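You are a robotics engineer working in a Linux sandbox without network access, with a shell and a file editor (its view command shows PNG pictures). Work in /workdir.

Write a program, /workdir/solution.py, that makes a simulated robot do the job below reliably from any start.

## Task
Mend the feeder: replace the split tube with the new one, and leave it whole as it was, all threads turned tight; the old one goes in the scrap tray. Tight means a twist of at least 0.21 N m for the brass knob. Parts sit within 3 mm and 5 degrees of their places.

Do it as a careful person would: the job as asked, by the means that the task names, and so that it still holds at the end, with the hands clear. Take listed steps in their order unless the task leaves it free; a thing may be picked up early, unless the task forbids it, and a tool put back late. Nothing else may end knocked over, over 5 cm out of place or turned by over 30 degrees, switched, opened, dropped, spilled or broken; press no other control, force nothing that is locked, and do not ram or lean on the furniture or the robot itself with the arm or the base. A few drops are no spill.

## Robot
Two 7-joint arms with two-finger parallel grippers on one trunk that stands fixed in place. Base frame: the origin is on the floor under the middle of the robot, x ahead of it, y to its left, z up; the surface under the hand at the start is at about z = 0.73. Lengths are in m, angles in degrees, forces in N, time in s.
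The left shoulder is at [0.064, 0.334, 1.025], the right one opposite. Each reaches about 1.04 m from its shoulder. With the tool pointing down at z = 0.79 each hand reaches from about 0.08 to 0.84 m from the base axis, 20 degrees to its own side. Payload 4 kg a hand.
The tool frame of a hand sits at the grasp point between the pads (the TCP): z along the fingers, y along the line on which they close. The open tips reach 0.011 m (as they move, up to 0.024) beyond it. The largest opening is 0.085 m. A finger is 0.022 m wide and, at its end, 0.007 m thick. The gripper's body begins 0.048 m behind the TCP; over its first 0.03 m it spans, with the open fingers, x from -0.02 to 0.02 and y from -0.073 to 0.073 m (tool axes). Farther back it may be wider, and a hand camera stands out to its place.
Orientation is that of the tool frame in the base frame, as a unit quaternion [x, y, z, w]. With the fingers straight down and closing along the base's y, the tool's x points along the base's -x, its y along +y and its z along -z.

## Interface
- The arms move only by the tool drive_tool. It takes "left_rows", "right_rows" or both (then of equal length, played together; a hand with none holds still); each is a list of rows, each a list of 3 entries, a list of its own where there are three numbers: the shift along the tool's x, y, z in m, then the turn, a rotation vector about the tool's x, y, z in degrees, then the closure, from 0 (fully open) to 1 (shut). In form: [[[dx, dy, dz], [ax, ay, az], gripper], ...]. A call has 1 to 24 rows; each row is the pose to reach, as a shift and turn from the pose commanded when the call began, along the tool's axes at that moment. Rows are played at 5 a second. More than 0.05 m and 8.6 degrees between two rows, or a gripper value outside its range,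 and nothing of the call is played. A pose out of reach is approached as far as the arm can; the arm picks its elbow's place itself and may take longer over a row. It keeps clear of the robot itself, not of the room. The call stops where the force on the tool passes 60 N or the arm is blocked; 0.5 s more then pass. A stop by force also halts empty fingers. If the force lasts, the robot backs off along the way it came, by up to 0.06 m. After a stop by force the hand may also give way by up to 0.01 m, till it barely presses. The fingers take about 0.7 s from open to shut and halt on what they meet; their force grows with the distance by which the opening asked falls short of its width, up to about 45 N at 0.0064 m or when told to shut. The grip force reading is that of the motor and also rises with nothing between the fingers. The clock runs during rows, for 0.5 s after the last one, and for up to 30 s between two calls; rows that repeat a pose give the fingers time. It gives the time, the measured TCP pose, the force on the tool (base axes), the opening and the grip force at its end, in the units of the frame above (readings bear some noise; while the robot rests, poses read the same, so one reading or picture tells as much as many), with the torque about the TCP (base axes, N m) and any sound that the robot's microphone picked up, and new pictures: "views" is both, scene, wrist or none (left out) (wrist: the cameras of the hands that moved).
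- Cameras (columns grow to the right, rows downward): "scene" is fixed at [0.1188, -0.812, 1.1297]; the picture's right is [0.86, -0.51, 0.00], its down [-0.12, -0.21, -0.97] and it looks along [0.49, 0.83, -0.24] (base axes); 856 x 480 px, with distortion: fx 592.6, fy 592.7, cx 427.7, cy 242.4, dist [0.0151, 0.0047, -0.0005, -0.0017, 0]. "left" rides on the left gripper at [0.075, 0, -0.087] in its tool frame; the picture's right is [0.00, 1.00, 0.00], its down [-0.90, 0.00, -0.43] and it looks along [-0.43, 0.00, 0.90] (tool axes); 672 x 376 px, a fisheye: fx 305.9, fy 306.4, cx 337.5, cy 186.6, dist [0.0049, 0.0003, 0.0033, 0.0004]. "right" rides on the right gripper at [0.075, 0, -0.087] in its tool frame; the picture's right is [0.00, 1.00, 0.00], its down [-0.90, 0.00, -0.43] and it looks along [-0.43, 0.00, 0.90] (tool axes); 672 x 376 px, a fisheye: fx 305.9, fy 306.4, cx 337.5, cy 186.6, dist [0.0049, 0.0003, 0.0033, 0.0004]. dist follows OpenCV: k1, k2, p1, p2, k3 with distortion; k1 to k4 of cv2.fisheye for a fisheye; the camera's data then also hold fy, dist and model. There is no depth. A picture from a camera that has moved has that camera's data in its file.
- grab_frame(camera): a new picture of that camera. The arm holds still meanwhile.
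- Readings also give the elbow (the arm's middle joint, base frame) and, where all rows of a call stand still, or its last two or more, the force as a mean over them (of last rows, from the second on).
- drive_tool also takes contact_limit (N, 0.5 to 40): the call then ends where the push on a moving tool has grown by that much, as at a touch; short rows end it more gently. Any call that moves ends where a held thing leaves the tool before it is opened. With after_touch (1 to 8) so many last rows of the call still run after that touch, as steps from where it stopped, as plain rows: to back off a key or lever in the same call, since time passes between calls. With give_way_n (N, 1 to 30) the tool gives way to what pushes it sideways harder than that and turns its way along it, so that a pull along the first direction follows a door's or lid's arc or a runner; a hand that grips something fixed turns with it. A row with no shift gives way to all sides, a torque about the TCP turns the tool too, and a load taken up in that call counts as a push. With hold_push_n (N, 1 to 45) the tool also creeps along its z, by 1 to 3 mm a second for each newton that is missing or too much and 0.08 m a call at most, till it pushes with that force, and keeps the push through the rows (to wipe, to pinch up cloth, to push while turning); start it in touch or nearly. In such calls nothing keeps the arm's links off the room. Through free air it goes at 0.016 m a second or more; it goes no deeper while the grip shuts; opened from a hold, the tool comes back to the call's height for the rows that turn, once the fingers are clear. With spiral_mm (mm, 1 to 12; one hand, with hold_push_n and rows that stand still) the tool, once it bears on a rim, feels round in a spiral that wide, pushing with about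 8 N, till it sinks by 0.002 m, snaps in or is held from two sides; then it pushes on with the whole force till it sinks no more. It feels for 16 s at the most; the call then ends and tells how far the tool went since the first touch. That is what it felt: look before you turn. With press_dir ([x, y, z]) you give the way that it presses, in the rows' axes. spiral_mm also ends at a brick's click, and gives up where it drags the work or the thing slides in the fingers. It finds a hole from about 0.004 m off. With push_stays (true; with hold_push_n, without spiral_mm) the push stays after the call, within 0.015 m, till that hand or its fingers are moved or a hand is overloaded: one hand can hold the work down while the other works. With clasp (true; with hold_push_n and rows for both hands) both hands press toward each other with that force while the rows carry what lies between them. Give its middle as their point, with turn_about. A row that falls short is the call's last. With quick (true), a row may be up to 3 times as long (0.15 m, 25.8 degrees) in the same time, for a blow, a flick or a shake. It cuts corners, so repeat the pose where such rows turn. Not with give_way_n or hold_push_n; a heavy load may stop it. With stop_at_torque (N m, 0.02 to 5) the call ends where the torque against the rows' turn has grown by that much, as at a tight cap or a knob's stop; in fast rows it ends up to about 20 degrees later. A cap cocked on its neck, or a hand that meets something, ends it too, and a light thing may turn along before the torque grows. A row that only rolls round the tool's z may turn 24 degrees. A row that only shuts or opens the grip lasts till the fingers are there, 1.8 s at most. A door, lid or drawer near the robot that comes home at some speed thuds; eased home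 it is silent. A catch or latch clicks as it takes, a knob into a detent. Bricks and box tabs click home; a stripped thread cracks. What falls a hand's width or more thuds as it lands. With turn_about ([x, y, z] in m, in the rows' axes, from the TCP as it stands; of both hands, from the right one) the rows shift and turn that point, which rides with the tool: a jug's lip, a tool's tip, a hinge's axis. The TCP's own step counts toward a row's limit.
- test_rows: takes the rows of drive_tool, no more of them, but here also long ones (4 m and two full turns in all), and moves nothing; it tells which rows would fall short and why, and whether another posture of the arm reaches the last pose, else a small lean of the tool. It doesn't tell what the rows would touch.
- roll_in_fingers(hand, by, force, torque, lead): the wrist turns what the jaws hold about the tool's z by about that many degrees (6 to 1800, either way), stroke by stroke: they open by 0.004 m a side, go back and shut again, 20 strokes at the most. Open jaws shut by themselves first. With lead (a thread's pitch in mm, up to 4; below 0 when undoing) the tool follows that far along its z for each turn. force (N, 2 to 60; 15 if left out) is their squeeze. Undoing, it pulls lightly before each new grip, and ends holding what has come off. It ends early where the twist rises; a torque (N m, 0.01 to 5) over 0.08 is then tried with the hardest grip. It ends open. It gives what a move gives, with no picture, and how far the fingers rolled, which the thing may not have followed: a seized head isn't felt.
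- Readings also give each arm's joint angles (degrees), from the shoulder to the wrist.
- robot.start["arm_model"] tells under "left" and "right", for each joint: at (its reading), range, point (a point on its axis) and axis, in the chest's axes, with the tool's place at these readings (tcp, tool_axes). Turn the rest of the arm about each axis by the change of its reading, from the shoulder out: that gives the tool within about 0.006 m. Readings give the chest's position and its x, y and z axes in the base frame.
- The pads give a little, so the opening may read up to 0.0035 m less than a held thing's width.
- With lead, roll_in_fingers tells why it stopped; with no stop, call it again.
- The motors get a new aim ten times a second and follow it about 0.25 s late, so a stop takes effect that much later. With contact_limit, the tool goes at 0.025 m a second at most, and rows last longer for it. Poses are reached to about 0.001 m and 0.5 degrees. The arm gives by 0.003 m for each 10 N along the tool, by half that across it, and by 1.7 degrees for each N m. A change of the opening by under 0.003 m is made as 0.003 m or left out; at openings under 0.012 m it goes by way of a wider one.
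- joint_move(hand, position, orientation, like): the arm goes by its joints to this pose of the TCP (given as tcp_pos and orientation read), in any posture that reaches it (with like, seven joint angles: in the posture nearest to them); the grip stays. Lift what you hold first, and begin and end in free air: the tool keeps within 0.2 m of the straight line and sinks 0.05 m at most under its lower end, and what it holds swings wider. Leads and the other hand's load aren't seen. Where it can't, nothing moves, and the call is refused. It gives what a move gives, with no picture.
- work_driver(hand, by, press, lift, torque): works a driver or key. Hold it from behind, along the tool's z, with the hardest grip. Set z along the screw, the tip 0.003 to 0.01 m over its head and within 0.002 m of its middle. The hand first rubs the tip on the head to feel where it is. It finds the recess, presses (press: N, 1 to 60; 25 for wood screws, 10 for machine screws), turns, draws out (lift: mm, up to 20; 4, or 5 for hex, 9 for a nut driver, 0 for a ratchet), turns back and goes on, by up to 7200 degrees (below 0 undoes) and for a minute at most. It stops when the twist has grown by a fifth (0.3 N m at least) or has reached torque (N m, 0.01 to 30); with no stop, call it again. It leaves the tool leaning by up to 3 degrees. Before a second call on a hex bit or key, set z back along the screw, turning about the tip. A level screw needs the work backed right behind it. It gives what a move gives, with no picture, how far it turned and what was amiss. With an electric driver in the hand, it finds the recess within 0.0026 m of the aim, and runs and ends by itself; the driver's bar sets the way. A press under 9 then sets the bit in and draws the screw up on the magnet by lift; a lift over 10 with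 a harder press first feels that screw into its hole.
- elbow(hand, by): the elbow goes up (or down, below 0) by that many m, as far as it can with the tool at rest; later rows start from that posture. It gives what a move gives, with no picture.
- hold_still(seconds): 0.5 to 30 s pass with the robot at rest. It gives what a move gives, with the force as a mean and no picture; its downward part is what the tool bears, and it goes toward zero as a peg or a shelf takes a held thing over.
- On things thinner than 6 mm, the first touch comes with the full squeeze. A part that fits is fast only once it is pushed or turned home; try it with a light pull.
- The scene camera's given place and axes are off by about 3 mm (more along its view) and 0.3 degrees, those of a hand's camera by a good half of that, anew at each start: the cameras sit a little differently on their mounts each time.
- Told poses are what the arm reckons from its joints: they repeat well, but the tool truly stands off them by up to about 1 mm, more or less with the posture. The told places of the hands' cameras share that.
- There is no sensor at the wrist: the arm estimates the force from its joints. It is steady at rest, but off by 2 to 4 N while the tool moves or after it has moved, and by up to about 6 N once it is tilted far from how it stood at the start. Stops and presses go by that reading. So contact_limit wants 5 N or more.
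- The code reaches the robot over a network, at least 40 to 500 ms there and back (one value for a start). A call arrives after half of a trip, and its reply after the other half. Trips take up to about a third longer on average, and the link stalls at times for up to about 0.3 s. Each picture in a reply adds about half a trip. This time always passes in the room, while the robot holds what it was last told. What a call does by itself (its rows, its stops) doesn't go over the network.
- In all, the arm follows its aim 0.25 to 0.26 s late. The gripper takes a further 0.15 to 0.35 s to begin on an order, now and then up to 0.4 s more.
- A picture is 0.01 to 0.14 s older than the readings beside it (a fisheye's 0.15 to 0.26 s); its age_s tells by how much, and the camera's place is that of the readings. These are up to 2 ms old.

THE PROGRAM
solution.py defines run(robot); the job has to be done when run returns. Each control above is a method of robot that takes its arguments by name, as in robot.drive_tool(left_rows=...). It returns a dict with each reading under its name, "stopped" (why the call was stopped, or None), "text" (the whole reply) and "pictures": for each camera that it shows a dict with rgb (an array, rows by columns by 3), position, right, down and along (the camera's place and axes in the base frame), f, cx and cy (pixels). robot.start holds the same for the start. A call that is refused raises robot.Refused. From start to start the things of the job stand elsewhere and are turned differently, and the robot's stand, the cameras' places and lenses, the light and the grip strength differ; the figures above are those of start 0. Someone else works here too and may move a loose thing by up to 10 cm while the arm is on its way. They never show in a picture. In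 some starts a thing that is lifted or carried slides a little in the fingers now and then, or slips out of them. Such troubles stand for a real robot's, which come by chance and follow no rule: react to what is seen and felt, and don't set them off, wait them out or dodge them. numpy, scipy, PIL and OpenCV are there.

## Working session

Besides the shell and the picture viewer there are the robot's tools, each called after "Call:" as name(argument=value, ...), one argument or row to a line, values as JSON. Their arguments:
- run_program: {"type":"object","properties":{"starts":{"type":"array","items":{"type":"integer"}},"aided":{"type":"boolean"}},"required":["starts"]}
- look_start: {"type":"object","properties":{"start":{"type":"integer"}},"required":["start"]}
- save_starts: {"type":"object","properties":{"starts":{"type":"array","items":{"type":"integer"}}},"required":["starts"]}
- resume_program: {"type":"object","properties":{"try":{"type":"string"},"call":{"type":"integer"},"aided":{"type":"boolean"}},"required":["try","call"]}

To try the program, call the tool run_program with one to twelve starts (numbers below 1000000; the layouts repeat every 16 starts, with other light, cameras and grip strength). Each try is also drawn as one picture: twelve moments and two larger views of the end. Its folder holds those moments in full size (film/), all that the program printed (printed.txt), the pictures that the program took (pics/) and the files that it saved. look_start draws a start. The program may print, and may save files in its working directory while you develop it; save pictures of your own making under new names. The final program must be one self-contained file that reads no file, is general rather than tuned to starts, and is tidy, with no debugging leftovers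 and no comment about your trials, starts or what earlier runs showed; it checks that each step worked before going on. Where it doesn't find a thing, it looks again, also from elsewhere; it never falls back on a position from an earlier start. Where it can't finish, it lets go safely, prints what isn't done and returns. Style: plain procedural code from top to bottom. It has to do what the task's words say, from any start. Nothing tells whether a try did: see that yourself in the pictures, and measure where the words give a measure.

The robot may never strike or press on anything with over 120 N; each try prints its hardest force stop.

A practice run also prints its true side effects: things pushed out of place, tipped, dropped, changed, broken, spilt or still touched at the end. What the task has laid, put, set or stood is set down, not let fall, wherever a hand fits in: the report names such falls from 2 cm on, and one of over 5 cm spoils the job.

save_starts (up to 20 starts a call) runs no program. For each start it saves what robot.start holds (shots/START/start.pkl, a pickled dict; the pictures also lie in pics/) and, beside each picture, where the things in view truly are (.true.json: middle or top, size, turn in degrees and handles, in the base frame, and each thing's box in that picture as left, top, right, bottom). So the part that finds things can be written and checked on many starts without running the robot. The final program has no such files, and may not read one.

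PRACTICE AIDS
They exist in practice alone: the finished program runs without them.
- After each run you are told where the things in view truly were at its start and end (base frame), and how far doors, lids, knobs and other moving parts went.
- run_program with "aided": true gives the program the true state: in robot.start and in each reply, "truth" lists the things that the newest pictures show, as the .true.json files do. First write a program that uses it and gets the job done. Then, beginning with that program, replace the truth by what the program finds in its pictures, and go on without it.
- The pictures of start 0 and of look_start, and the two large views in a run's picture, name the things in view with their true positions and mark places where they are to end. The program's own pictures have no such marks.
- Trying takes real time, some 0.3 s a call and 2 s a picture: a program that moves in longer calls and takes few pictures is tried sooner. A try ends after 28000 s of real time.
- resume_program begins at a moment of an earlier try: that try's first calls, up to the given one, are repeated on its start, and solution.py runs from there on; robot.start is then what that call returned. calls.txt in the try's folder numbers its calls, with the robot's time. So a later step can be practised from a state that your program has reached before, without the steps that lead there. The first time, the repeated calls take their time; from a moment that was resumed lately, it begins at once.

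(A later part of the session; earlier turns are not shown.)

```bash
cd /workdir && ls && ls dev && wc -l dev/final.py && sed -n 1,420p dev/final.py
```

```text
dev
pics
runs
shots
solution.py
start0
aided1.py
aided2.py
aided3.py
cal.pkl
cam.py
col.py
colours.pkl
e1.py
e10.py
e2.py
e3.py
e4.py
e5.py
e6.py
e7.py
e8.py
e9.py
final.py
final_v1.py
ft.py
head3.py
inject.py
label.py
lg.sh
lg2.sh
lib0.py
lib1.py
mont.py
pal.py
resume.py
stats.py
t1.py
t2.py
t3.py
t4.py
t5.py
tail.py
top.py
util.py
vis.py
vt.py
zoom.py
1237 dev/final.py
"""Mend the bird feeder: take it apart, scrap the split tube and rebuild it round the new one."""
import cv2
import numpy as np
from scipy.optimize import minimize
from scipy.spatial.transform import Rotation

X, Y, UP = np.eye(3)
TABLE = 0.73
TRAVEL = 0.96       # an empty hand clears everything at this height
ARM = 0.727         # farthest way from shoulder to wrist
WRIST = 0.31        # from the wrist to the grasp point
OPEN = 0.085
SHOULDER = {'left': np.array([0.064, 0.334, 1.025]), 'right': np.array([0.064, -0.334, 1.025])}
SIDE = {'left': 1, 'right': -1}
PITCH = 0.00125     # of the knob's thread
THREAD = 2160       # degrees from tight to free
STROKE = 290        # degrees that the wrist turns in one go

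# Map of the table, for heights and for colours seen from above.
CELL = 0.004
GRID = np.mgrid[0.16:1.1:CELL, -0.66:0.66:CELL].transpose(1, 2, 0)

# outline: (radius, height over the foot); seat: height of the foot on the feeder;
# hold: height over the foot where the pads cross the axis; past: how far the tips go beyond that point;
# tilt: lean of the hand with which the part goes over the rod; slack: how far it can slide and still be held.
TUBE = dict(outline=[(0.028, 0.0), (0.028, 0.05), (0.028, 0.1)],
            seat=0.01, hold=0.085, past=0.02, width=0.055, opening=0.08, tilt=40, slack=0.02)
PARTS = {
    'dish': dict(outline=[(0.078, 0.0), (0.08, 0.025)], colours=['dish'], seat=0.0),
    'split tube': dict(TUBE, colours=['grey', 'dark']),
    'new tube': dict(TUBE, colours=['green', 'bore', 'dark']),
    'collar': dict(outline=[(0.02, 0.0), (0.0285, 0.008), (0.0285, 0.022)], colours=['wood', 'copper', 'dark'],
                   seat=0.102, hold=0.019, past=0.008, width=0.056, opening=0.078, tilt=0, slack=0.011),
    'roof': dict(outline=[(0.07, 0.0), (0.07, 0.002), (0.014, 0.028), (0.014, 0.042)], colours=['copper', 'wood'],
                 seat=0.124, hold=0.036, past=0.008, width=0.0275, opening=0.046, tilt=0, slack=0.011),
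    'knob': dict(outline=[(0.0148, 0.0), (0.0148, 0.016), (0.0135, 0.019), (0.01, 0.023), (0.005, 0.0263), (0.001, 0.027)],
                 colours=['brass'], seat=0.166, hold=0.011, past=0.008, width=0.029, opening=0.046, tilt=0, slack=0.011),
}
BUILD = ['new tube', 'collar', 'roof', 'knob']      # the mended feeder, from the dish up
DISH_SECTION = [(0.08, 0.025), (0.075, 0.025), (0.073, 0.004), (0.025, 0.004), (0.004, 0.035), (0.004, 0.178)]
TRAY_FLOOR, TRAY_RIM = 0.004, 0.035
BAND = 0.068        # height of the pale band on an upright tube

# Colours as (log R/G, log G/B, log G), relative to the table top.
PALETTE = {
    'table': [(-0.02, -0.04, 0.08), (0.02, 0.03, -0.08), (0.08, 0.07, -0.42), (0.11, 0.11, -0.75)],
    'paper': [(-0.1, -0.22, 0.1), (-0.1, -0.25, -0.4)],
    'dark': [(-0.08, -0.2, -1.2), (-0.05, -0.15, -2.0), (0.0, -0.05, -2.8), (0.2, 0.1, -2.3)],
    'dish': [(-0.22, -0.1, -0.75), (-0.33, -0.11, -1.0), (-0.3, -0.08, -1.4), (-0.42, -0.09, -1.8)],
    'green': [(-0.12, 0.3, -0.35), (-0.2, 0.55, -0.65), (-0.27, 0.7, -0.9), (-0.45, 0.75, -1.25), (-0.3, 0.35, -1.4)],
    'bore': [(0.0, 0.18, -0.6), (0.02, 0.25, -1.0), (0.05, 0.25, -1.6)],
    'grey': [(0.01, 0.0, -0.8), (0.08, 0.0, -1.15), (0.15, 0.05, -1.6)],
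    'copper': [(0.2, 0.26, -0.08), (0.31, 0.3, -0.3), (0.42, 0.31, -0.53), (0.52, 0.36, -0.78), (0.61, 0.45, -1.1), (0.72, 0.56, -1.5)],
    'wood': [(0.18, 0.17, -0.24), (0.24, 0.18, -0.37), (0.29, 0.18, -0.57), (0.33, 0.21, -0.85), (0.4, 0.3, -1.2)],
    'brass': [(0.04, 0.3, -0.05), (0.1, 0.48, -0.22), (0.23, 0.61, -0.6), (0.33, 0.76, -0.8), (0.4, 0.9, -1.1), (0.17, 0.65, -1.2)],
    'red': [(0.57, -0.05, -0.7), (0.75, -0.09, -1.0), (0.96, -0.03, -1.45), (1.15, 0.03, -1.85)],
}
EDGE_BIAS = np.array([0.001, 0.0, 0.002])      # the fingers' rounded edges look set back by this much
LIKENESS = 0.45     # a part counts as seen where its outline fits at least so well

state = {}          # the robot, the working hand, what it holds, the knob's turns, the tray and the leaflet
reading = {}        # the robot's newest readings
aims = {}           # per hand: commanded pose (x, y, z, yaw, tilt), its axes and the closure
poses = {}          # per part: centre and axis
lost = set()        # parts that have to be looked for
unsure = set()      # parts to be lifted and set down anew, as they may not sit properly


class Trouble(Exception):
    """A step went wrong and can be tried again."""


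class Unfinished(Exception):
    """The job cannot be carried on."""


# ---------------------------------------------------------------- shapes

def turned(angle, about):
    return Rotation.from_rotvec(angle * about, degrees=True).as_matrix()


def attitude(yaw, tilt):
    """Tool axes. At yaw 180 the camera is on the far side; tilt swings the fingers toward the camera's side."""
    return turned(yaw, UP) @ np.diag([-1.0, 1.0, -1.0]) @ turned(tilt, Y)


def apart(a, b):
    return np.linalg.norm(np.asarray(a)[..., :2] - np.asarray(b)[..., :2], axis=-1)


def height(part):
    return PARTS[part]['outline'][-1][1]


def radius(part):
    return max(r for r, _ in PARTS[part]['outline'])


def revolved(outline, foot, axis):
    across = np.cross(axis, X if abs(axis[0]) < 0.9 else Y)
    across /= np.linalg.norm(across)
    angles = np.linspace(0, 2 * np.pi, 48, endpoint=False)[:, None]
    ring = np.cos(angles) * across + np.sin(angles) * np.cross(axis, across)
    return np.vstack([foot + z * axis + r * ring for r, z in outline])


def surface(part, centre, axis, grow=0.0):
    outline = [(r + grow, z * (1 + 2 * grow / height(part)) - grow) for r, z in PARTS[part]['outline']]
    return revolved(outline, centre - axis * height(part) / 2, axis)


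def solid(part, centre, axis):
    """Points all over a part."""
    corners = np.array(DISH_SECTION if part == 'dish' else [(0, 0), *PARTS[part]['outline'], (0, height(part))])
    outline = np.vstack([np.linspace(a, b, 2 + int(np.linalg.norm(b - a) / 0.005)) for a, b in zip(corners, corners[1:])])
    return revolved(outline, centre - axis * height(part) / 2, axis)


def resting(part, xy, axis, support=TABLE):
    """Centre of a part that rests on a level support."""
    return np.r_[xy[:2], support - surface(part, np.zeros(3), axis)[:, 2].min()]


def seated(part, xy):
    raised = PITCH * state['undone'] / 360 if part == 'knob' else 0.0
    return resting(part, xy, UP, TABLE + PARTS[part]['seat'] + raised)


def tip_reach(width):
    return 0.0245 - 0.0135 * ((width - 0.012) / 0.073) ** 2


def hand_points(opening):
    """Points all through the fingers, the gripper's body, the camera and the wrist, in tool axes."""
    gap, tip = opening / 2, tip_reach(opening)
    boxes = [((-0.011, gap, tip - 0.04), (0.011, gap + 0.008, tip)),
             ((-0.02, gap, -0.05), (0.02, gap + 0.028, tip - 0.038)),
             ((-0.02, 0.0, -0.09), (0.02, gap + 0.03, -0.05)),
             ((0.03, 0.0, -0.125), (0.095, 0.025, -0.08)),
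             ((-0.042, 0.0, -WRIST), (0.042, 0.042, -0.09))]
    points = [np.stack(np.meshgrid(*[np.linspace(a, b, 2 + int((b - a) / 0.01)) for a, b in zip(*box)]), -1).reshape(-1, 3)
              for box in boxes]
    return np.vstack(points + [half * [1, -1, 1] for half in points])


# ---------------------------------------------------------------- moving

def call(control, **arguments):
    try:
        reply = getattr(state['robot'], control)(**arguments)
    except state['robot'].Refused as refusal:
        raise Trouble(f'{control} was refused: {refusal}') from None
    reading.update(reply)
    return reply


def other_hand(hand):
    return 'left' if hand == 'right' else 'right'


def tcp(hand):
    return np.array(reading[hand + '_tcp_pos'], float)


def tool_axes(hand):
    return Rotation.from_quat(reading[hand + '_orientation']).as_matrix()


def adopt_measured_pose(hand, yaw):
    """Aim at where the hand is. Its yaw lies within half a turn of the one given."""
    axes = tool_axes(hand)
    yaw += (np.degrees(np.arctan2(-axes[0, 1], axes[1, 1])) - yaw + 180) % 360 - 180
    aims[hand].update(pose=np.r_[tcp(hand), yaw, np.degrees(np.arctan2(axes[2, 0], -axes[2, 2]))], axes=axes)


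def rows_along(hand, path, roll=False):
    aim, rows = aims[hand], []
    for pose in path:
        if roll:
            turn = (aim['pose'][3] - pose[3]) * UP
        else:
            turn = Rotation.from_matrix(aim['axes'].T @ attitude(*pose[3:])).as_rotvec(degrees=True)
        rows.append([((pose[:3] - aim['pose'][:3]) @ aim['axes']).tolist(), turn.tolist(), aim['closure']])
    return rows


def grip_is_lost(hand):
    return bool(state['held']) and abs(reading[hand + '_grip_width'] - PARTS[state['held']['part']]['width']) > 0.008


def move(hand, to=(), z=None, yaw=None, opening=None, step=0.04, roll=False, **options):
    """Go straight to a pose, of which the leading entries are given. Tells whether a stop asked for ended the move."""
    aim = aims[hand]
    goal = np.r_[to, aim['pose'][len(to):]]
    goal[2] = goal[2] if z is None else z
    goal[3] = goal[3] if yaw is None else yaw
    if opening is not None:
        aim['closure'] = 1 - opening / OPEN
    way = goal - aim['pose']
    count = 1 + int(max(np.linalg.norm(way[:3]) / step, np.linalg.norm(way[3:]) / (23 if roll else 8)))
    path = np.linspace(aim['pose'], goal, count + 1)[1:]
    for stretch in np.array_split(path, 1 + count // 20):
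        rows = rows_along(hand, stretch, roll)
        reply = call('drive_tool', **{hand + '_rows': rows}, **options)
        aim.update(pose=stretch[-1], axes=aim['axes'] @ turned(1, np.array(rows[-1][1])))
        stop = reply['stopped'] or ''
        short = 'out of reach' in reply['text']
        if "on the row's line" in stop:
            aim['pose'][2] = tcp(hand)[2]
        elif stop or short or np.linalg.norm(tcp(hand) - stretch[-1][:3]) > 0.007:
            adopt_measured_pose(hand, stretch[:, 3].mean())
        if grip_is_lost(hand):
            raise Trouble(f"the {state['held']['part']} slipped out of the fingers")
        if 'asked' in stop:
            return True
        if stop or short:
            raise Trouble(stop or f'the {hand} hand fell short')
    return False


def lower(hand, z, beyond=0.0):
    """Go down gently to a height, or a little beyond it. Tells whether the hand came to bear on something."""
    for limit in (6, 12, 12, 12):
        before = tcp(hand)[2]
        if not move(hand, z=z - beyond, step=0.005, contact_limit=limit):
            return False
        if tcp(hand)[2] < z + 0.003 or (limit > 6 and tcp(hand)[2] > before - 0.003):
            break
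    return True


def settle(hand):
    """Take out what the arm stands off its aim sideways."""
    goal = aims[hand]['pose'].copy()
    for _ in range(3):
        if apart(goal, tcp(hand)) < 0.0004:
            break
        move(hand, goal[:2] + 0.7 * (goal[:2] - tcp(hand)[:2]))
        aims[hand]['pose'] = goal.copy()


def route(hand, pose, high):
    """Up, across and down to a pose."""
    here = aims[hand]['pose']
    return [np.r_[here[:2], max(here[2], high), here[3:]], np.r_[pose[:2], max(pose[2], high), pose[3:]], np.array(pose, float)]


def follow(hand, waypoints, **options):
    for pose in waypoints:
        if np.abs(pose - aims[hand]['pose']).max() > 1e-4:
            move(hand, pose, **options)


def can_follow(hand, waypoints):
    rows_each = 24 // len(waypoints)
    path = np.vstack([np.linspace(a, b, rows_each + 1)[1:] for a, b in zip([aims[hand]['pose']] + waypoints, waypoints)])
    return 'fall short' not in call('test_rows', **{hand + '_rows': rows_along(hand, path)})['text']


def stretch_of_arm(hand, pose):
    return np.linalg.norm(pose[:3] - WRIST * attitude(*pose[3:])[:, 2] - SHOULDER[hand])


def easy_yaw(hand, xy, tilt=0):
    """The yaw in the middle of the wrist's range. A leaning hand is turned aside, out of line with the forearm."""
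    away = xy[:2] - SHOULDER[hand][:2]
    aside = np.clip(200 * (0.8 - np.linalg.norm(away)), 0, 50) if tilt > 10 else 0
    return 180 + np.degrees(np.arctan2(away[1], away[0])) - SIDE[hand] * aside


def rest_pose(hand):
    return np.array([0.55, 0.38 * SIDE[hand], 1.15, 180, 25])


def unwind(hand):
    """Go to the rest pose by the joints, with the elbow up and the wrist in the middle of its range."""
    pose = rest_pose(hand)
    call('joint_move', hand=hand, position=pose[:3].tolist(), like=[0, 15, 0, 70, 0, 70, 0],
         orientation=Rotation.from_matrix(attitude(*pose[3:])).as_quat().tolist())
    adopt_measured_pose(hand, pose[3])


def is_wound_up(hand):
    joints = reading[hand + '_joint angles']
    return joints[1] < 0 or joints[5] < 0 or abs(joints[2]) > 70 or abs(joints[4]) > 70


def rest(hand):
    try:
        follow(hand, route(hand, rest_pose(hand), 1.0), opening=OPEN)
    except Trouble:
        if tcp(hand)[2] < TRAVEL:
            raise
        unwind(hand)
    if is_wound_up(hand):
        unwind(hand)


def work_with(hand):
    """Only one hand is over the work at a time."""
    if hand != state['hand']:
        rest(state['hand'])
        state['hand'] = hand


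def nearer_hand(xy):
    return min(SHOULDER, key=lambda hand: apart(xy, SHOULDER[hand]))


def way_from_shoulders(xy):
    return np.min([apart(xy, shoulder) for shoulder in SHOULDER.values()], axis=0)


def reach_at(z):
    """How far from its shoulder a hand gets at a height, fingers down."""
    return np.sqrt(ARM ** 2 - (z + WRIST - SHOULDER['left'][2]) ** 2)


def hover(xy, z):
    """Bring the nearer hand over a place, fingers down, as far as it reaches."""
    hand = nearer_hand(xy)
    work_with(hand)
    share = np.clip(way_from_shoulders(xy), 0.28, reach_at(max(z, TRAVEL)) - 0.01) / way_from_shoulders(xy)
    near = SHOULDER[hand][:2] + share * (xy[:2] - SHOULDER[hand][:2])
    follow(hand, route(hand, np.r_[near, max(z, relief_round(near, 0.1) + 0.04), easy_yaw(hand, xy), 0], TRAVEL), opening=OPEN)
    return hand


# ---------------------------------------------------------------- pictures

def project(view, points):
    rays = (np.asarray(points, float) - view['position']) @ view['axes']
    across = np.hypot(rays[..., 0], rays[..., 1]) + 1e-9
    angle = np.arctan2(across, rays[..., 2])
    bent = angle * np.polyval([*view['dist'][::-1], 1], angle ** 2)
    return rays[..., :2] * (bent / across)[..., None] * view['focal'] + view['middle']


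def silhouette(view, points):
    """Outline of points in a picture, in sixteenths of a pixel."""
    return cv2.convexHull(np.int32(np.round(16 * project(view, points))))


def mask_of(view, points):
    return cv2.fillConvexPoly(np.zeros(view['seen'].shape, np.uint8), silhouette(view, points), 1, shift=4)


def sample(image, pixels):
    pixels = np.float32(pixels)
    return cv2.remap(np.float32(image), pixels[..., 0], pixels[..., 1], cv2.INTER_LINEAR)


def from_above(view, image, z):
    """A picture's content laid out on the map, as if all of it were at one height."""
    return sample(image, project(view, np.dstack([GRID, np.full(GRID.shape[:2], z)])))


def make_view(hand, picture):
    """Sort a hand camera's pixels by colour, leaving out the fingers, what they hold and the other arm."""
    place, axes, width = tcp(hand), tool_axes(hand), reading[hand + '_grip_width']
    rows, columns = np.indices(picture['rgb'].shape[:2])
    view = dict(position=place + axes @ state['mount'][hand], tcp=place, tool=axes, dist=list(picture['dist']),
                axes=np.column_stack([picture['right'], picture['down'], picture['along']]),
                focal=np.array([picture['f'], picture['fy']]), middle=np.array([picture['cx'], picture['cy']]),
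                seen=np.hypot(columns - picture['cx'], rows - picture['cy']) < 1.07 * picture['f'])
    gap, tip = width / 2, tip_reach(width)
    finger = [(y, z) for y in (gap - 0.001, gap + 0.009) for z in (tip + 0.001, tip - 0.04)]
    link = [(gap - 0.001, tip - 0.04), (gap + 0.014, tip - 0.028), (gap + 0.034, tip - 0.043), (0.07, -0.06), (0.004, -0.06)]
    hidden = [np.array([(x, side * y, z) for x in (-half, half) for y, z in section])
              for side in (-1, 1) for section, half in ((finger, 0.0125), (link, 0.02))]
    if state['held'] and hand == state['hand']:
        hidden.append(surface(state['held']['part'], state['held']['centre'], state['held']['axis'], 0.003))
    for points in hidden:
        view['seen'] &= mask_of(view, place + points @ axes.T) == 0
    other = other_hand(hand)
    joints = [tcp(other), tcp(other) - WRIST * tool_axes(other)[:, 2], np.array(reading[other + '_elbow'])]
    for point in np.linspace(joints[:-1], joints[1:], 8).reshape(-1, 3):
        if (point - view['position']) @ picture['along'] > 0.05:
            view['seen'] &= mask_of(view, revolved([(0.04, -0.05), (0.065, 0), (0.04, 0.05)], point, UP)) == 0

    rgb = np.log(cv2.GaussianBlur(np.float32(picture['rgb']), (0, 0), 0.7) + 8)
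    colour = np.dstack([rgb[..., 0] - rgb[..., 1], rgb[..., 1] - rgb[..., 2], rgb[..., 1]])
    table = colour[view['seen'] & (abs(colour[..., 0] - 0.12) < 0.12) & (abs(colour[..., 1] - 0.25) < 0.17)
                   & (abs(columns - picture['cx']) < 250)]
    if len(table) > 2000:
        state['white'] = np.median(table[table[:, 2] > np.percentile(table[:, 2], 80) - 0.3], axis=0)
    colour -= state['white']
    weight = np.float32([1, 1, 0.3]) ** 2
    distance = {name: np.sqrt(np.min([(colour - np.float32(shade)) ** 2 @ weight for shade in shades], axis=0))
                for name, shades in PALETTE.items()}
    least = np.min(list(distance.values()), axis=0)
    odds = {name: np.exp((least - distance[name]) / 0.025) for name in PALETTE}
    total = sum(odds.values())
    view.update({name: odds[name] / total * view['seen'] for name in PALETTE}, light=np.exp(colour[..., 2]))
    return view


def look(hand):
    return make_view(hand, call('grab_frame', camera=hand)['pictures'][hand])


def mount_error(views):
    """How far a camera sits off its told place, from the outline of the open fingers in its pictures."""
    view, light = views[0], np.minimum(np.max([view['light'] for view in views], axis=0), 0.9)
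    corners = np.array([(0.011, 0.0495, 0.005), (0.011, 0.0495, 0.011), (0.011, 0.0425, 0.011),
                        (-0.011, 0.0425, 0.011), (-0.011, 0.0425, -0.02)])
    edges = np.linspace(corners[:-1], corners[1:], 10, axis=1)[:, 1:-1]

    def contrast(shift, depths):
        total = 0.0
        for side in (-1, 1):
            pixels = project(view, view['tcp'] + (edges * [1, side, 1] - shift) @ view['tool'].T)
            along = pixels[:, -1:] - pixels[:, :1]
            out = side * along[..., ::-1] * [-1, 1] / np.linalg.norm(along, axis=-1, keepdims=True)
            total += sum(np.mean(sample(light, pixels + d * out) - sample(light, pixels - d * out)) for d in depths)
        return total

    shift = max(0.002 * np.mgrid[-3:4, -3:4, -3:4].reshape(3, -1).T, key=lambda s: contrast(s, (2, 5)))
    for depths in ((1, 2, 3, 5), (0.7, 1.5)):
```

```bash
cd /workdir && sed -n 420,820p dev/final.py
```

```text
    for depths in ((1, 2, 3, 5), (0.7, 1.5)):
        shift = climb(lambda s: contrast(s, depths), shift, 0.001)
    return shift - EDGE_BIAS


# ---------------------------------------------------------------- fitting a part to pictures

def climb(score, start, step):
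    simplex = start + step * np.vstack([np.zeros(len(start)), np.eye(len(start))])
    options = dict(initial_simplex=simplex, xatol=5e-5, fatol=np.inf, maxfev=80 * len(start))
    return minimize(lambda x: -score(x), start, method='Nelder-Mead', options=options).x


def standing_parts():
    held = state['held'] and state['held']['part']
    return [part for part in PARTS if part not in lost and part != held]


def clues_to(part, views):
    """Per view, the pixels that speak for and against a part, without those that other parts account for."""
    clues = []
    for view in views:
        colours = {name: view[name].copy() for name in PARTS[part]['colours']}
        seen = np.float32(view['seen'])
        for other in set(standing_parts()) - {part, 'dish'}:
            covered = mask_of(view, surface(other, *poses[other], 0.003))
            for name in PARTS[other]['colours']:
                if name in colours or part == 'dish':
                    seen = np.maximum(seen - covered * view[name], 0)
                if name in colours:
                    colours[name] *= 1 - covered
        own = sum(colours.values())
        vote = 1.3 * own - 0.3 * seen - 0.7 * (view['table'] + view['paper'])
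        if 'copper' not in colours:     # the outermost pixels of these parts pass for table
            vote = cv2.dilate(vote, cv2.getStructuringElement(cv2.MORPH_CROSS, (3, 3)))
        clues.append(dict(view=view, seen=seen, own=own, main=colours[PARTS[part]['colours'][0]], vote=vote))
    return clues


def sum_within(image, outline):
    low = np.maximum(outline.min(axis=(0, 1)) // 16, 0)
    high = np.maximum(outline.max(axis=(0, 1)) // 16 + 2, 0)
    window = image[low[1]:high[1], low[0]:high[0]]
    if window.size == 0:
        return 0.0
    mask = cv2.fillConvexPoly(np.zeros(window.shape, np.uint8), outline - 16 * low, 1, shift=4)
    return float(np.sum(window, where=mask > 0))


def count(part, clues, what, centre, axis, grow=0.0):
    """Sum of one kind of clue over a part's outline. A tube's rim is as pale as the table and is left out."""
    total, points = 0.0, surface(part, centre, axis, grow)
    for clue in clues:
        view = clue['view']
        total += sum_within(clue[what], silhouette(view, points))
        if 'tube' in part:
            end = centre + axis * height(part) / 2 * np.sign(axis @ (view['position'] - centre))
            bore, rim = (sum_within(clue[what], silhouette(view, revolved([(r, 0)], end, axis))) for r in (0.024, 0.028))
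            total += bore - rim
    return total


def likeness(part, clues, centre, axis):
    """Near 1 where the part's colours fill its outline and end there."""
    own, own_wide, seen, seen_wide = (count(part, clues, what, centre, axis, grow)
                                      for what in ('own', 'seen') for grow in (0, 0.008))
    return own / (seen + 30) - (own_wide - own) / (seen_wide - seen + 30)


def fit(part, clues, centre, axis, shifts=(X, Y), turns=()):
    """Shift and turn a part till its outline fits best. Gives its centre, its axis and the votes for it."""
    moves = np.array([np.r_[shift, 0, 0, 0] for shift in shifts] + [np.r_[0, 0, 0, 1700 * turn] for turn in turns])

    def moved(amounts):
        change = amounts @ moves
        return centre + change[:3], turned(1, change[3:]) @ axis

    def votes(amounts):
        return count(part, clues, 'vote', *moved(amounts))

    best = climb(votes, climb(votes, np.zeros(len(moves)), 0.005), 0.0015)
    return *moved(best), votes(best)


def turns_open_to(axis):
    return [UP] if abs(axis[2]) < 0.999 else []


def best_pose(part, clues, xy):
    """How a part lies: standing, upside down, on its side or, where that fits clearly better, raised or leaning."""
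    lean = 143 if part == 'roof' else 90
    axes = [UP, -UP] + [turned(heading, UP) @ turned(lean, Y) @ UP for heading in range(0, 360, 45)]
    level = sorted((fit(part, clues, resting(part, xy, axis), axis, turns=turns_open_to(axis)) for axis in axes),
                   key=lambda found: -found[2])[:4]
    best = level[0]
    raised = [fit(part, clues, centre, axis, (X, Y, UP), turns_open_to(axis)) for centre, axis, _ in level]
    leaning = [fit(part, clues, centre, axis, (X, Y, UP), np.linalg.svd([axis])[2][1:]) for centre, axis, _ in raised]
    for freer in (raised, leaning):
        for centre, axis, votes in sorted(freer, key=lambda found: -found[2])[:1]:
            if votes > best[2] + 0.03 * abs(best[2]):
                best = centre, axis, votes
    return best[:2]


def band_brightness(views, centre, axis):
    """How much paler a tube is where its band should be than just above and below."""
    steps = np.arange(-0.012, 0.0121, 0.001)
    rings = revolved([(0.028, BAND - 0.05 + step) for step in steps], centre, axis).reshape(len(steps), -1, 3)
    outward = rings[0] - rings[0].mean(axis=0)
    profile, points = np.zeros(len(steps)), 1
    for view in views:
        rays = view['position'] - rings[len(steps) // 2]
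        pixels = project(view, rings)
        facing = (np.sum(rays * outward, axis=1) > 0.15 * 0.028 * np.linalg.norm(rays, axis=1)) & (sample(view['seen'], pixels).min(axis=0) > 0.9)
        profile += sample(view['light'], pixels)[:, facing].sum(axis=1)
        points += facing.sum()
    return (profile[6:-6].max() - np.median(profile)) / points


# ---------------------------------------------------------------- where things are

def cells(points):
    index = np.round((np.asarray(points)[..., :2] - GRID[0, 0]) / CELL).astype(int)
    return tuple(np.moveaxis(np.clip(index, 0, np.array(GRID.shape[:2]) - 1), -1, 0))


def depth_in_tray(xy):
    """How far a place lies within the tray's walls."""
    centre, axes, half = state['tray']
    return (half - abs((xy[..., :2] - centre) @ axes)).min(axis=-1)


def relief_of(parts):
    heights = np.full(GRID.shape[:2], TABLE)
    for part in parts:
        points = solid(part, *poses[part])
        np.maximum.at(heights, cells(points), points[:, 2])
    return heights


def relief(without=()):
    """Height of everything known, over the map."""
    walls = TABLE + TRAY_RIM * (abs(depth_in_tray(GRID)) < 0.005)
    return np.max([state['leaflet'], walls, relief_of(set(standing_parts()) - set(without))], axis=0)


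def widened(heights, margin):
    size = 2 * round(margin / CELL) + 1
    return cv2.dilate(heights, cv2.getStructuringElement(cv2.MORPH_ELLIPSE, (size, size)))


def room(without=()):
    """Distance to the nearest thing, over the map."""
    return CELL * cv2.distanceTransform(np.uint8(relief(without) < TABLE + 0.001), cv2.DIST_L2, 5)


def relief_round(xy, distance):
    return relief()[apart(GRID, xy) < distance].max(initial=TABLE)


def whereabouts(part):
    centre, axis = poses[part]
    dish = poses['dish'][0]
    foot = surface(part, centre, axis)[:, 2].min() - TABLE
    if axis[2] > 0.997 and np.linalg.norm(centre - seated(part, dish)) < 0.005:
        return 'rod'
    if depth_in_tray(centre) > 0:
        return 'tray' if foot < TRAY_FLOOR + 0.008 and depth_in_tray(surface(part, centre, axis)).min() > -0.02 else 'astray'
    return 'table' if axis[2] > 0.999 and foot < 0.004 and apart(centre, dish) > 0.09 else 'astray'


def on_rod():
    """The parts on the feeder's rod, from the dish up."""
    return [part for part in standing_parts() if part != 'dish' and whereabouts(part) == 'rod']


def move_feeder(xy):
    for part in on_rod() + ['dish']:
        poses[part] = seated(part, xy), UP


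def widest_of_feeder():
    return 'roof' if 'roof' in on_rod() else 'dish'


def check_feeder(view):
    """Measure the feeder's place anew. Tells how far off it was."""
    part = widest_of_feeder()
    clues = clues_to(part, [view])
    centre, axis, _ = fit(part, clues, *poses[part])
    if likeness(part, clues, centre, axis) < LIKENESS:
        lost.add('dish')
        raise Trouble('the feeder is not where it was')
    error = apart(centre, poses[part][0])
    move_feeder(centre)
    return error


def check(part, view):
    """Measure a part's place anew. Tells how far off it was."""
    before = poses[part][0]
    mounted = whereabouts(part) == 'rod'
    if mounted:
        check_feeder(view)
    clues = clues_to(part, [view])
    centre, axis, _ = fit(part, clues, *poses[part], turns=turns_open_to(poses[part][1]))
    if likeness(part, clues, centre, axis) < LIKENESS or (mounted and apart(centre, poses[part][0]) > 0.005):
        lost.add(part)
        raise Trouble(f'the {part} is not where it should be')
    if not mounted:
        poses[part] = centre, axis
    return apart(poses[part][0], before)


def notice_changes(views):
    """A part is lost where bare table shows in its place."""
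    for part in standing_parts():
        for view in views:
            mask = mask_of(view, surface(part, *poses[part])) > 0
            if mask.sum() > 60 and view['table'][mask].mean() > 0.6:
                lost.add('dish' if whereabouts(part) == 'rod' else part)
    if lost:
        raise Trouble('something has been moved: ' + ', '.join(sorted(lost)))


def likely_places(part, views, z, near, within=np.inf):
    """Places where a patch of the part's colour and size shows, the likeliest first."""
    clues = clues_to(part, views)
    found, seen = (sum(from_above(clue['view'], clue[what], z) for clue in clues) for what in ('main', 'seen'))
    share = found / np.maximum(seen, 1) * (state['leaflet'] < TABLE + 0.01)
    inner, outer = (2 * int(factor * radius(part) / CELL) + 1 for factor in (0.8, 2.5))
    score = cv2.blur(share, (inner, inner)) - cv2.blur(share, (outer, outer))
    score[(way_from_shoulders(GRID) > 0.9) | (apart(GRID, near) > within)] = 0
    places = []
    while score.max() > 0.12 and len(places) < 3:
        places.append(GRID.reshape(-1, 2)[np.argmax(score / (1 + 3 * apart(GRID, near)))])
        score[apart(GRID, places[-1]) < 2 * radius(part) + 0.03] = 0
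    return places


def overviews():
    """Pictures of the whole table, from new places each time."""
    for x, y, tilt in ((0.55, 0.38, 25), (0.42, 0.3, 10), (0.62, 0.1, 25), (0.42, 0.55, 10)):
        views = []
        for hand in SHOULDER:
            work_with(hand)
            follow(hand, route(hand, np.r_[x, y * SIDE[hand], 1.15, 180, tilt], TRAVEL), opening=OPEN)
            views.append(look(hand))
        yield views


def find_feeder():
    part = widest_of_feeder()
    for views in overviews():
        for xy in likely_places(part, views, TABLE + PARTS[part]['seat'] + 0.012, poses['dish'][0]):
            move_feeder(xy)
            try:
                while check_feeder(look(hover(poses['dish'][0], 0.99))) > 0.01:
                    pass
            except Trouble:
                continue
            lost.discard('dish')
            return
    raise Unfinished('the feeder was not found')


def find_tray():
    """Measure the tray's rim. Gives the view that showed it."""
    for views in overviews():
        for view in sorted(views, key=lambda view: -view['red'].sum()):
            red = np.uint8(from_above(view, view['red'], TABLE + 0.7 * TRAY_RIM) > 0.5)
            patches = cv2.findContours(cv2.morphologyEx(red, cv2.MORPH_OPEN, np.ones((2, 2))), cv2.RETR_EXTERNAL, cv2.CHAIN_APPROX_NONE)[0]
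            for patch in patches:
                corners = GRID[0, 0] + CELL * cv2.boxPoints(cv2.minAreaRect(patch))[:, ::-1]
                sides = np.diff(corners[:3], axis=0)
                lengths = np.linalg.norm(sides, axis=1)
                if 0.11 < lengths.min() and 0.14 < lengths.max() < 0.2:
                    state['tray'] = corners.mean(axis=0), sides.T / lengths, lengths / 2 - 0.003
                    return view
    raise Unfinished('the scrap tray was not found')


def find_leaflet(views):
    """The leaflet leans back from the near edge of the paper that shows."""
    paper = np.uint8(np.any([from_above(view, view['paper'], TABLE) > 0.5 for view in views], axis=0) & (GRID[..., 0] > 0.6))
    _, labels, sizes, _ = cv2.connectedComponentsWithStats(cv2.morphologyEx(paper, cv2.MORPH_OPEN, np.ones((2, 2))))
    paper = (labels > 0) & (sizes[labels, cv2.CC_STAT_AREA] * CELL ** 2 > 0.005)
    behind = CELL * np.cumsum(np.maximum.accumulate(paper, axis=0), axis=0)
    state['leaflet'] = TABLE + np.minimum(2.2 * behind, 0.27)


def examine(part, xy):
    """Look at a place from three sides. Tells whether the part is there."""
    hand = hover(xy, TABLE + 0.06 + 0.8 * max(height(part), 2 * radius(part)))
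    views = []
    for aside in (0, 100, -100):
        move(hand, yaw=easy_yaw(hand, xy) + aside, roll=True)
        views.append(look(hand))
    clues = clues_to(part, views)
    for place in likely_places(part, views, TABLE + height(part) / 2, xy, within=0.11):
        centre, axis = best_pose(part, clues, place)
        if apart(centre, place) < 0.06 and likeness(part, clues, centre, axis) > LIKENESS:
            if 'tube' in part and axis[2] < 0:
                axis = -axis
            if part == 'new tube':
                doubt = 0.05 if axis[2] > 0.7 else 0.0
                if band_brightness(views, centre, -axis) > band_brightness(views, centre, axis) + doubt:
                    axis = -axis
            poses[part] = centre, axis
            lost.discard(part)
            return True
    return False


def find_on_rod(part):
    """Tells whether a part has ended up in its seat on the feeder."""
    stack = on_rod()
    if any(PARTS[other]['seat'] >= PARTS[part]['seat'] for other in stack):
        return False
    seat = seated(part, poses['dish'][0])
    clues = clues_to(part, [look(hover(seat, TRAVEL))])
    centre, axis, _ = fit(part, clues, seat, UP)
    if likeness(part, clues, centre, axis) < LIKENESS or apart(centre, seat) > 0.005:
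        return False
    poses[part] = seat, UP
    lost.discard(part)
    return True


def find(part):
    if find_on_rod(part):
        return
    for views in overviews():
        for xy in likely_places(part, views, TABLE + height(part) / 2, poses[part][0]):
            try:
                if examine(part, xy):
                    return
            except Trouble:
                rest(state['hand'])
    raise Unfinished(f'the {part} was not found')


# ---------------------------------------------------------------- planning

def crowding(points, maps):
    """A price for coming near to things, and a high one for running into them."""
    where = cells(points)
    depths = [(heights[where] - points[:, 2]).max() for heights in maps]
    return sum(price for price, depth in zip((200, 30, 8), depths) if depth > 0) + 5000 * max(depths[0], 0)


def maps_without(part):
    heights = relief([part])
    return [widened(heights, margin) for margin in (0.004, 0.01, 0.02)]


def grasp_place(part, yaw, tilt, later_tilt):
    """Where the hand takes a part so that the tips stay above its underside, now and when it is set down."""
    spec, (centre, axis) = PARTS[part], poses[part]
    axes, tip = attitude(yaw, tilt), tip_reach(spec['width'])
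    hold = height(part) - spec['hold'] if 'tube' in part and axis[2] < -0.5 else spec['hold']
    place = centre + (hold - height(part) / 2) * axis + (spec['past'] - tip) * axes[:, 2]
    corners = np.array([(x, 0, tip) for x in (-0.011, 0.011)]) @ axes.T
    for up in (UP, axes @ attitude(yaw, later_tilt)[2]):
        place += up * max(0, (surface(part, centre, axis) @ up).min() + 0.0025 - ((place + corners) @ up).min())
    return np.r_[place, yaw, tilt]


def goal_place(goal):
    return state['tray'][0] if goal == 'tray' else poses['dish'][0]


def grasps(part, goal):
    """Ways to take a part, the best first: hand, pose, tilt for setting down, and whether it can go to its goal so."""
    spec, (centre, axis) = PARTS[part], poses[part]
    lean, heading = np.degrees([np.arccos(np.clip(axis[2], -1, 1)), np.arctan2(axis[1], axis[0])])
    maps, body, found = maps_without(part), hand_points(spec['opening']), []
    tilts = [spec['tilt']] if whereabouts(part) == 'rod' else range(-10, 21, 10) if part == 'roof' else range(-30, 71, 10)
    for hand in SHOULDER:
        easy = easy_yaw(hand, centre)
        if turns_open_to(axis):
            ways = [(easy + (heading + flip - easy + 180) % 360 - 180, sign) for flip, sign in ((180, 1), (0, -1))]
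        else:
            ways = [(easy + aside, sign) for aside in range(-140, 141, 10) for sign in ((1, -1) if lean > 90 else (1,))]
        for yaw, sign in ways:
            for left_lying in ([False] if lean < 45 or part == 'roof' else [False, True]):
                swing = sign * (lean - 90 * left_lying)
                for later in tilts:
                    if not -33 <= later - swing <= 73:
                        continue
                    pose = grasp_place(part, yaw, later - swing, later)
                    if stretch_of_arm(hand, np.r_[pose[:2], TRAVEL, pose[3:]]) > ARM:
                        continue
                    arrival = np.r_[goal_place(goal)[:2], TRAVEL, easy_yaw(hand, goal_place(goal), later), later]
                    if goal == 'rod':
                        direct = later == spec['tilt'] and not left_lying and stretch_of_arm(hand, arrival) < ARM
                    else:
                        direct = stretch_of_arm(hand, arrival) < ARM if goal == 'tray' else not left_lying
                    price = (40 * (not direct) + 60 * (left_lying and not direct) + 2 * (hand != state['hand'])
                             + 0.1 * abs(yaw - easy_yaw(hand, centre, pose[4])) + 0.01 * (pose[4] - 15) ** 2 + 0.01 * (later - 15) ** 2
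                             + 0.5 * abs(later - (0 if left_lying else spec['tilt'])) * (abs(swing) < 45)
```

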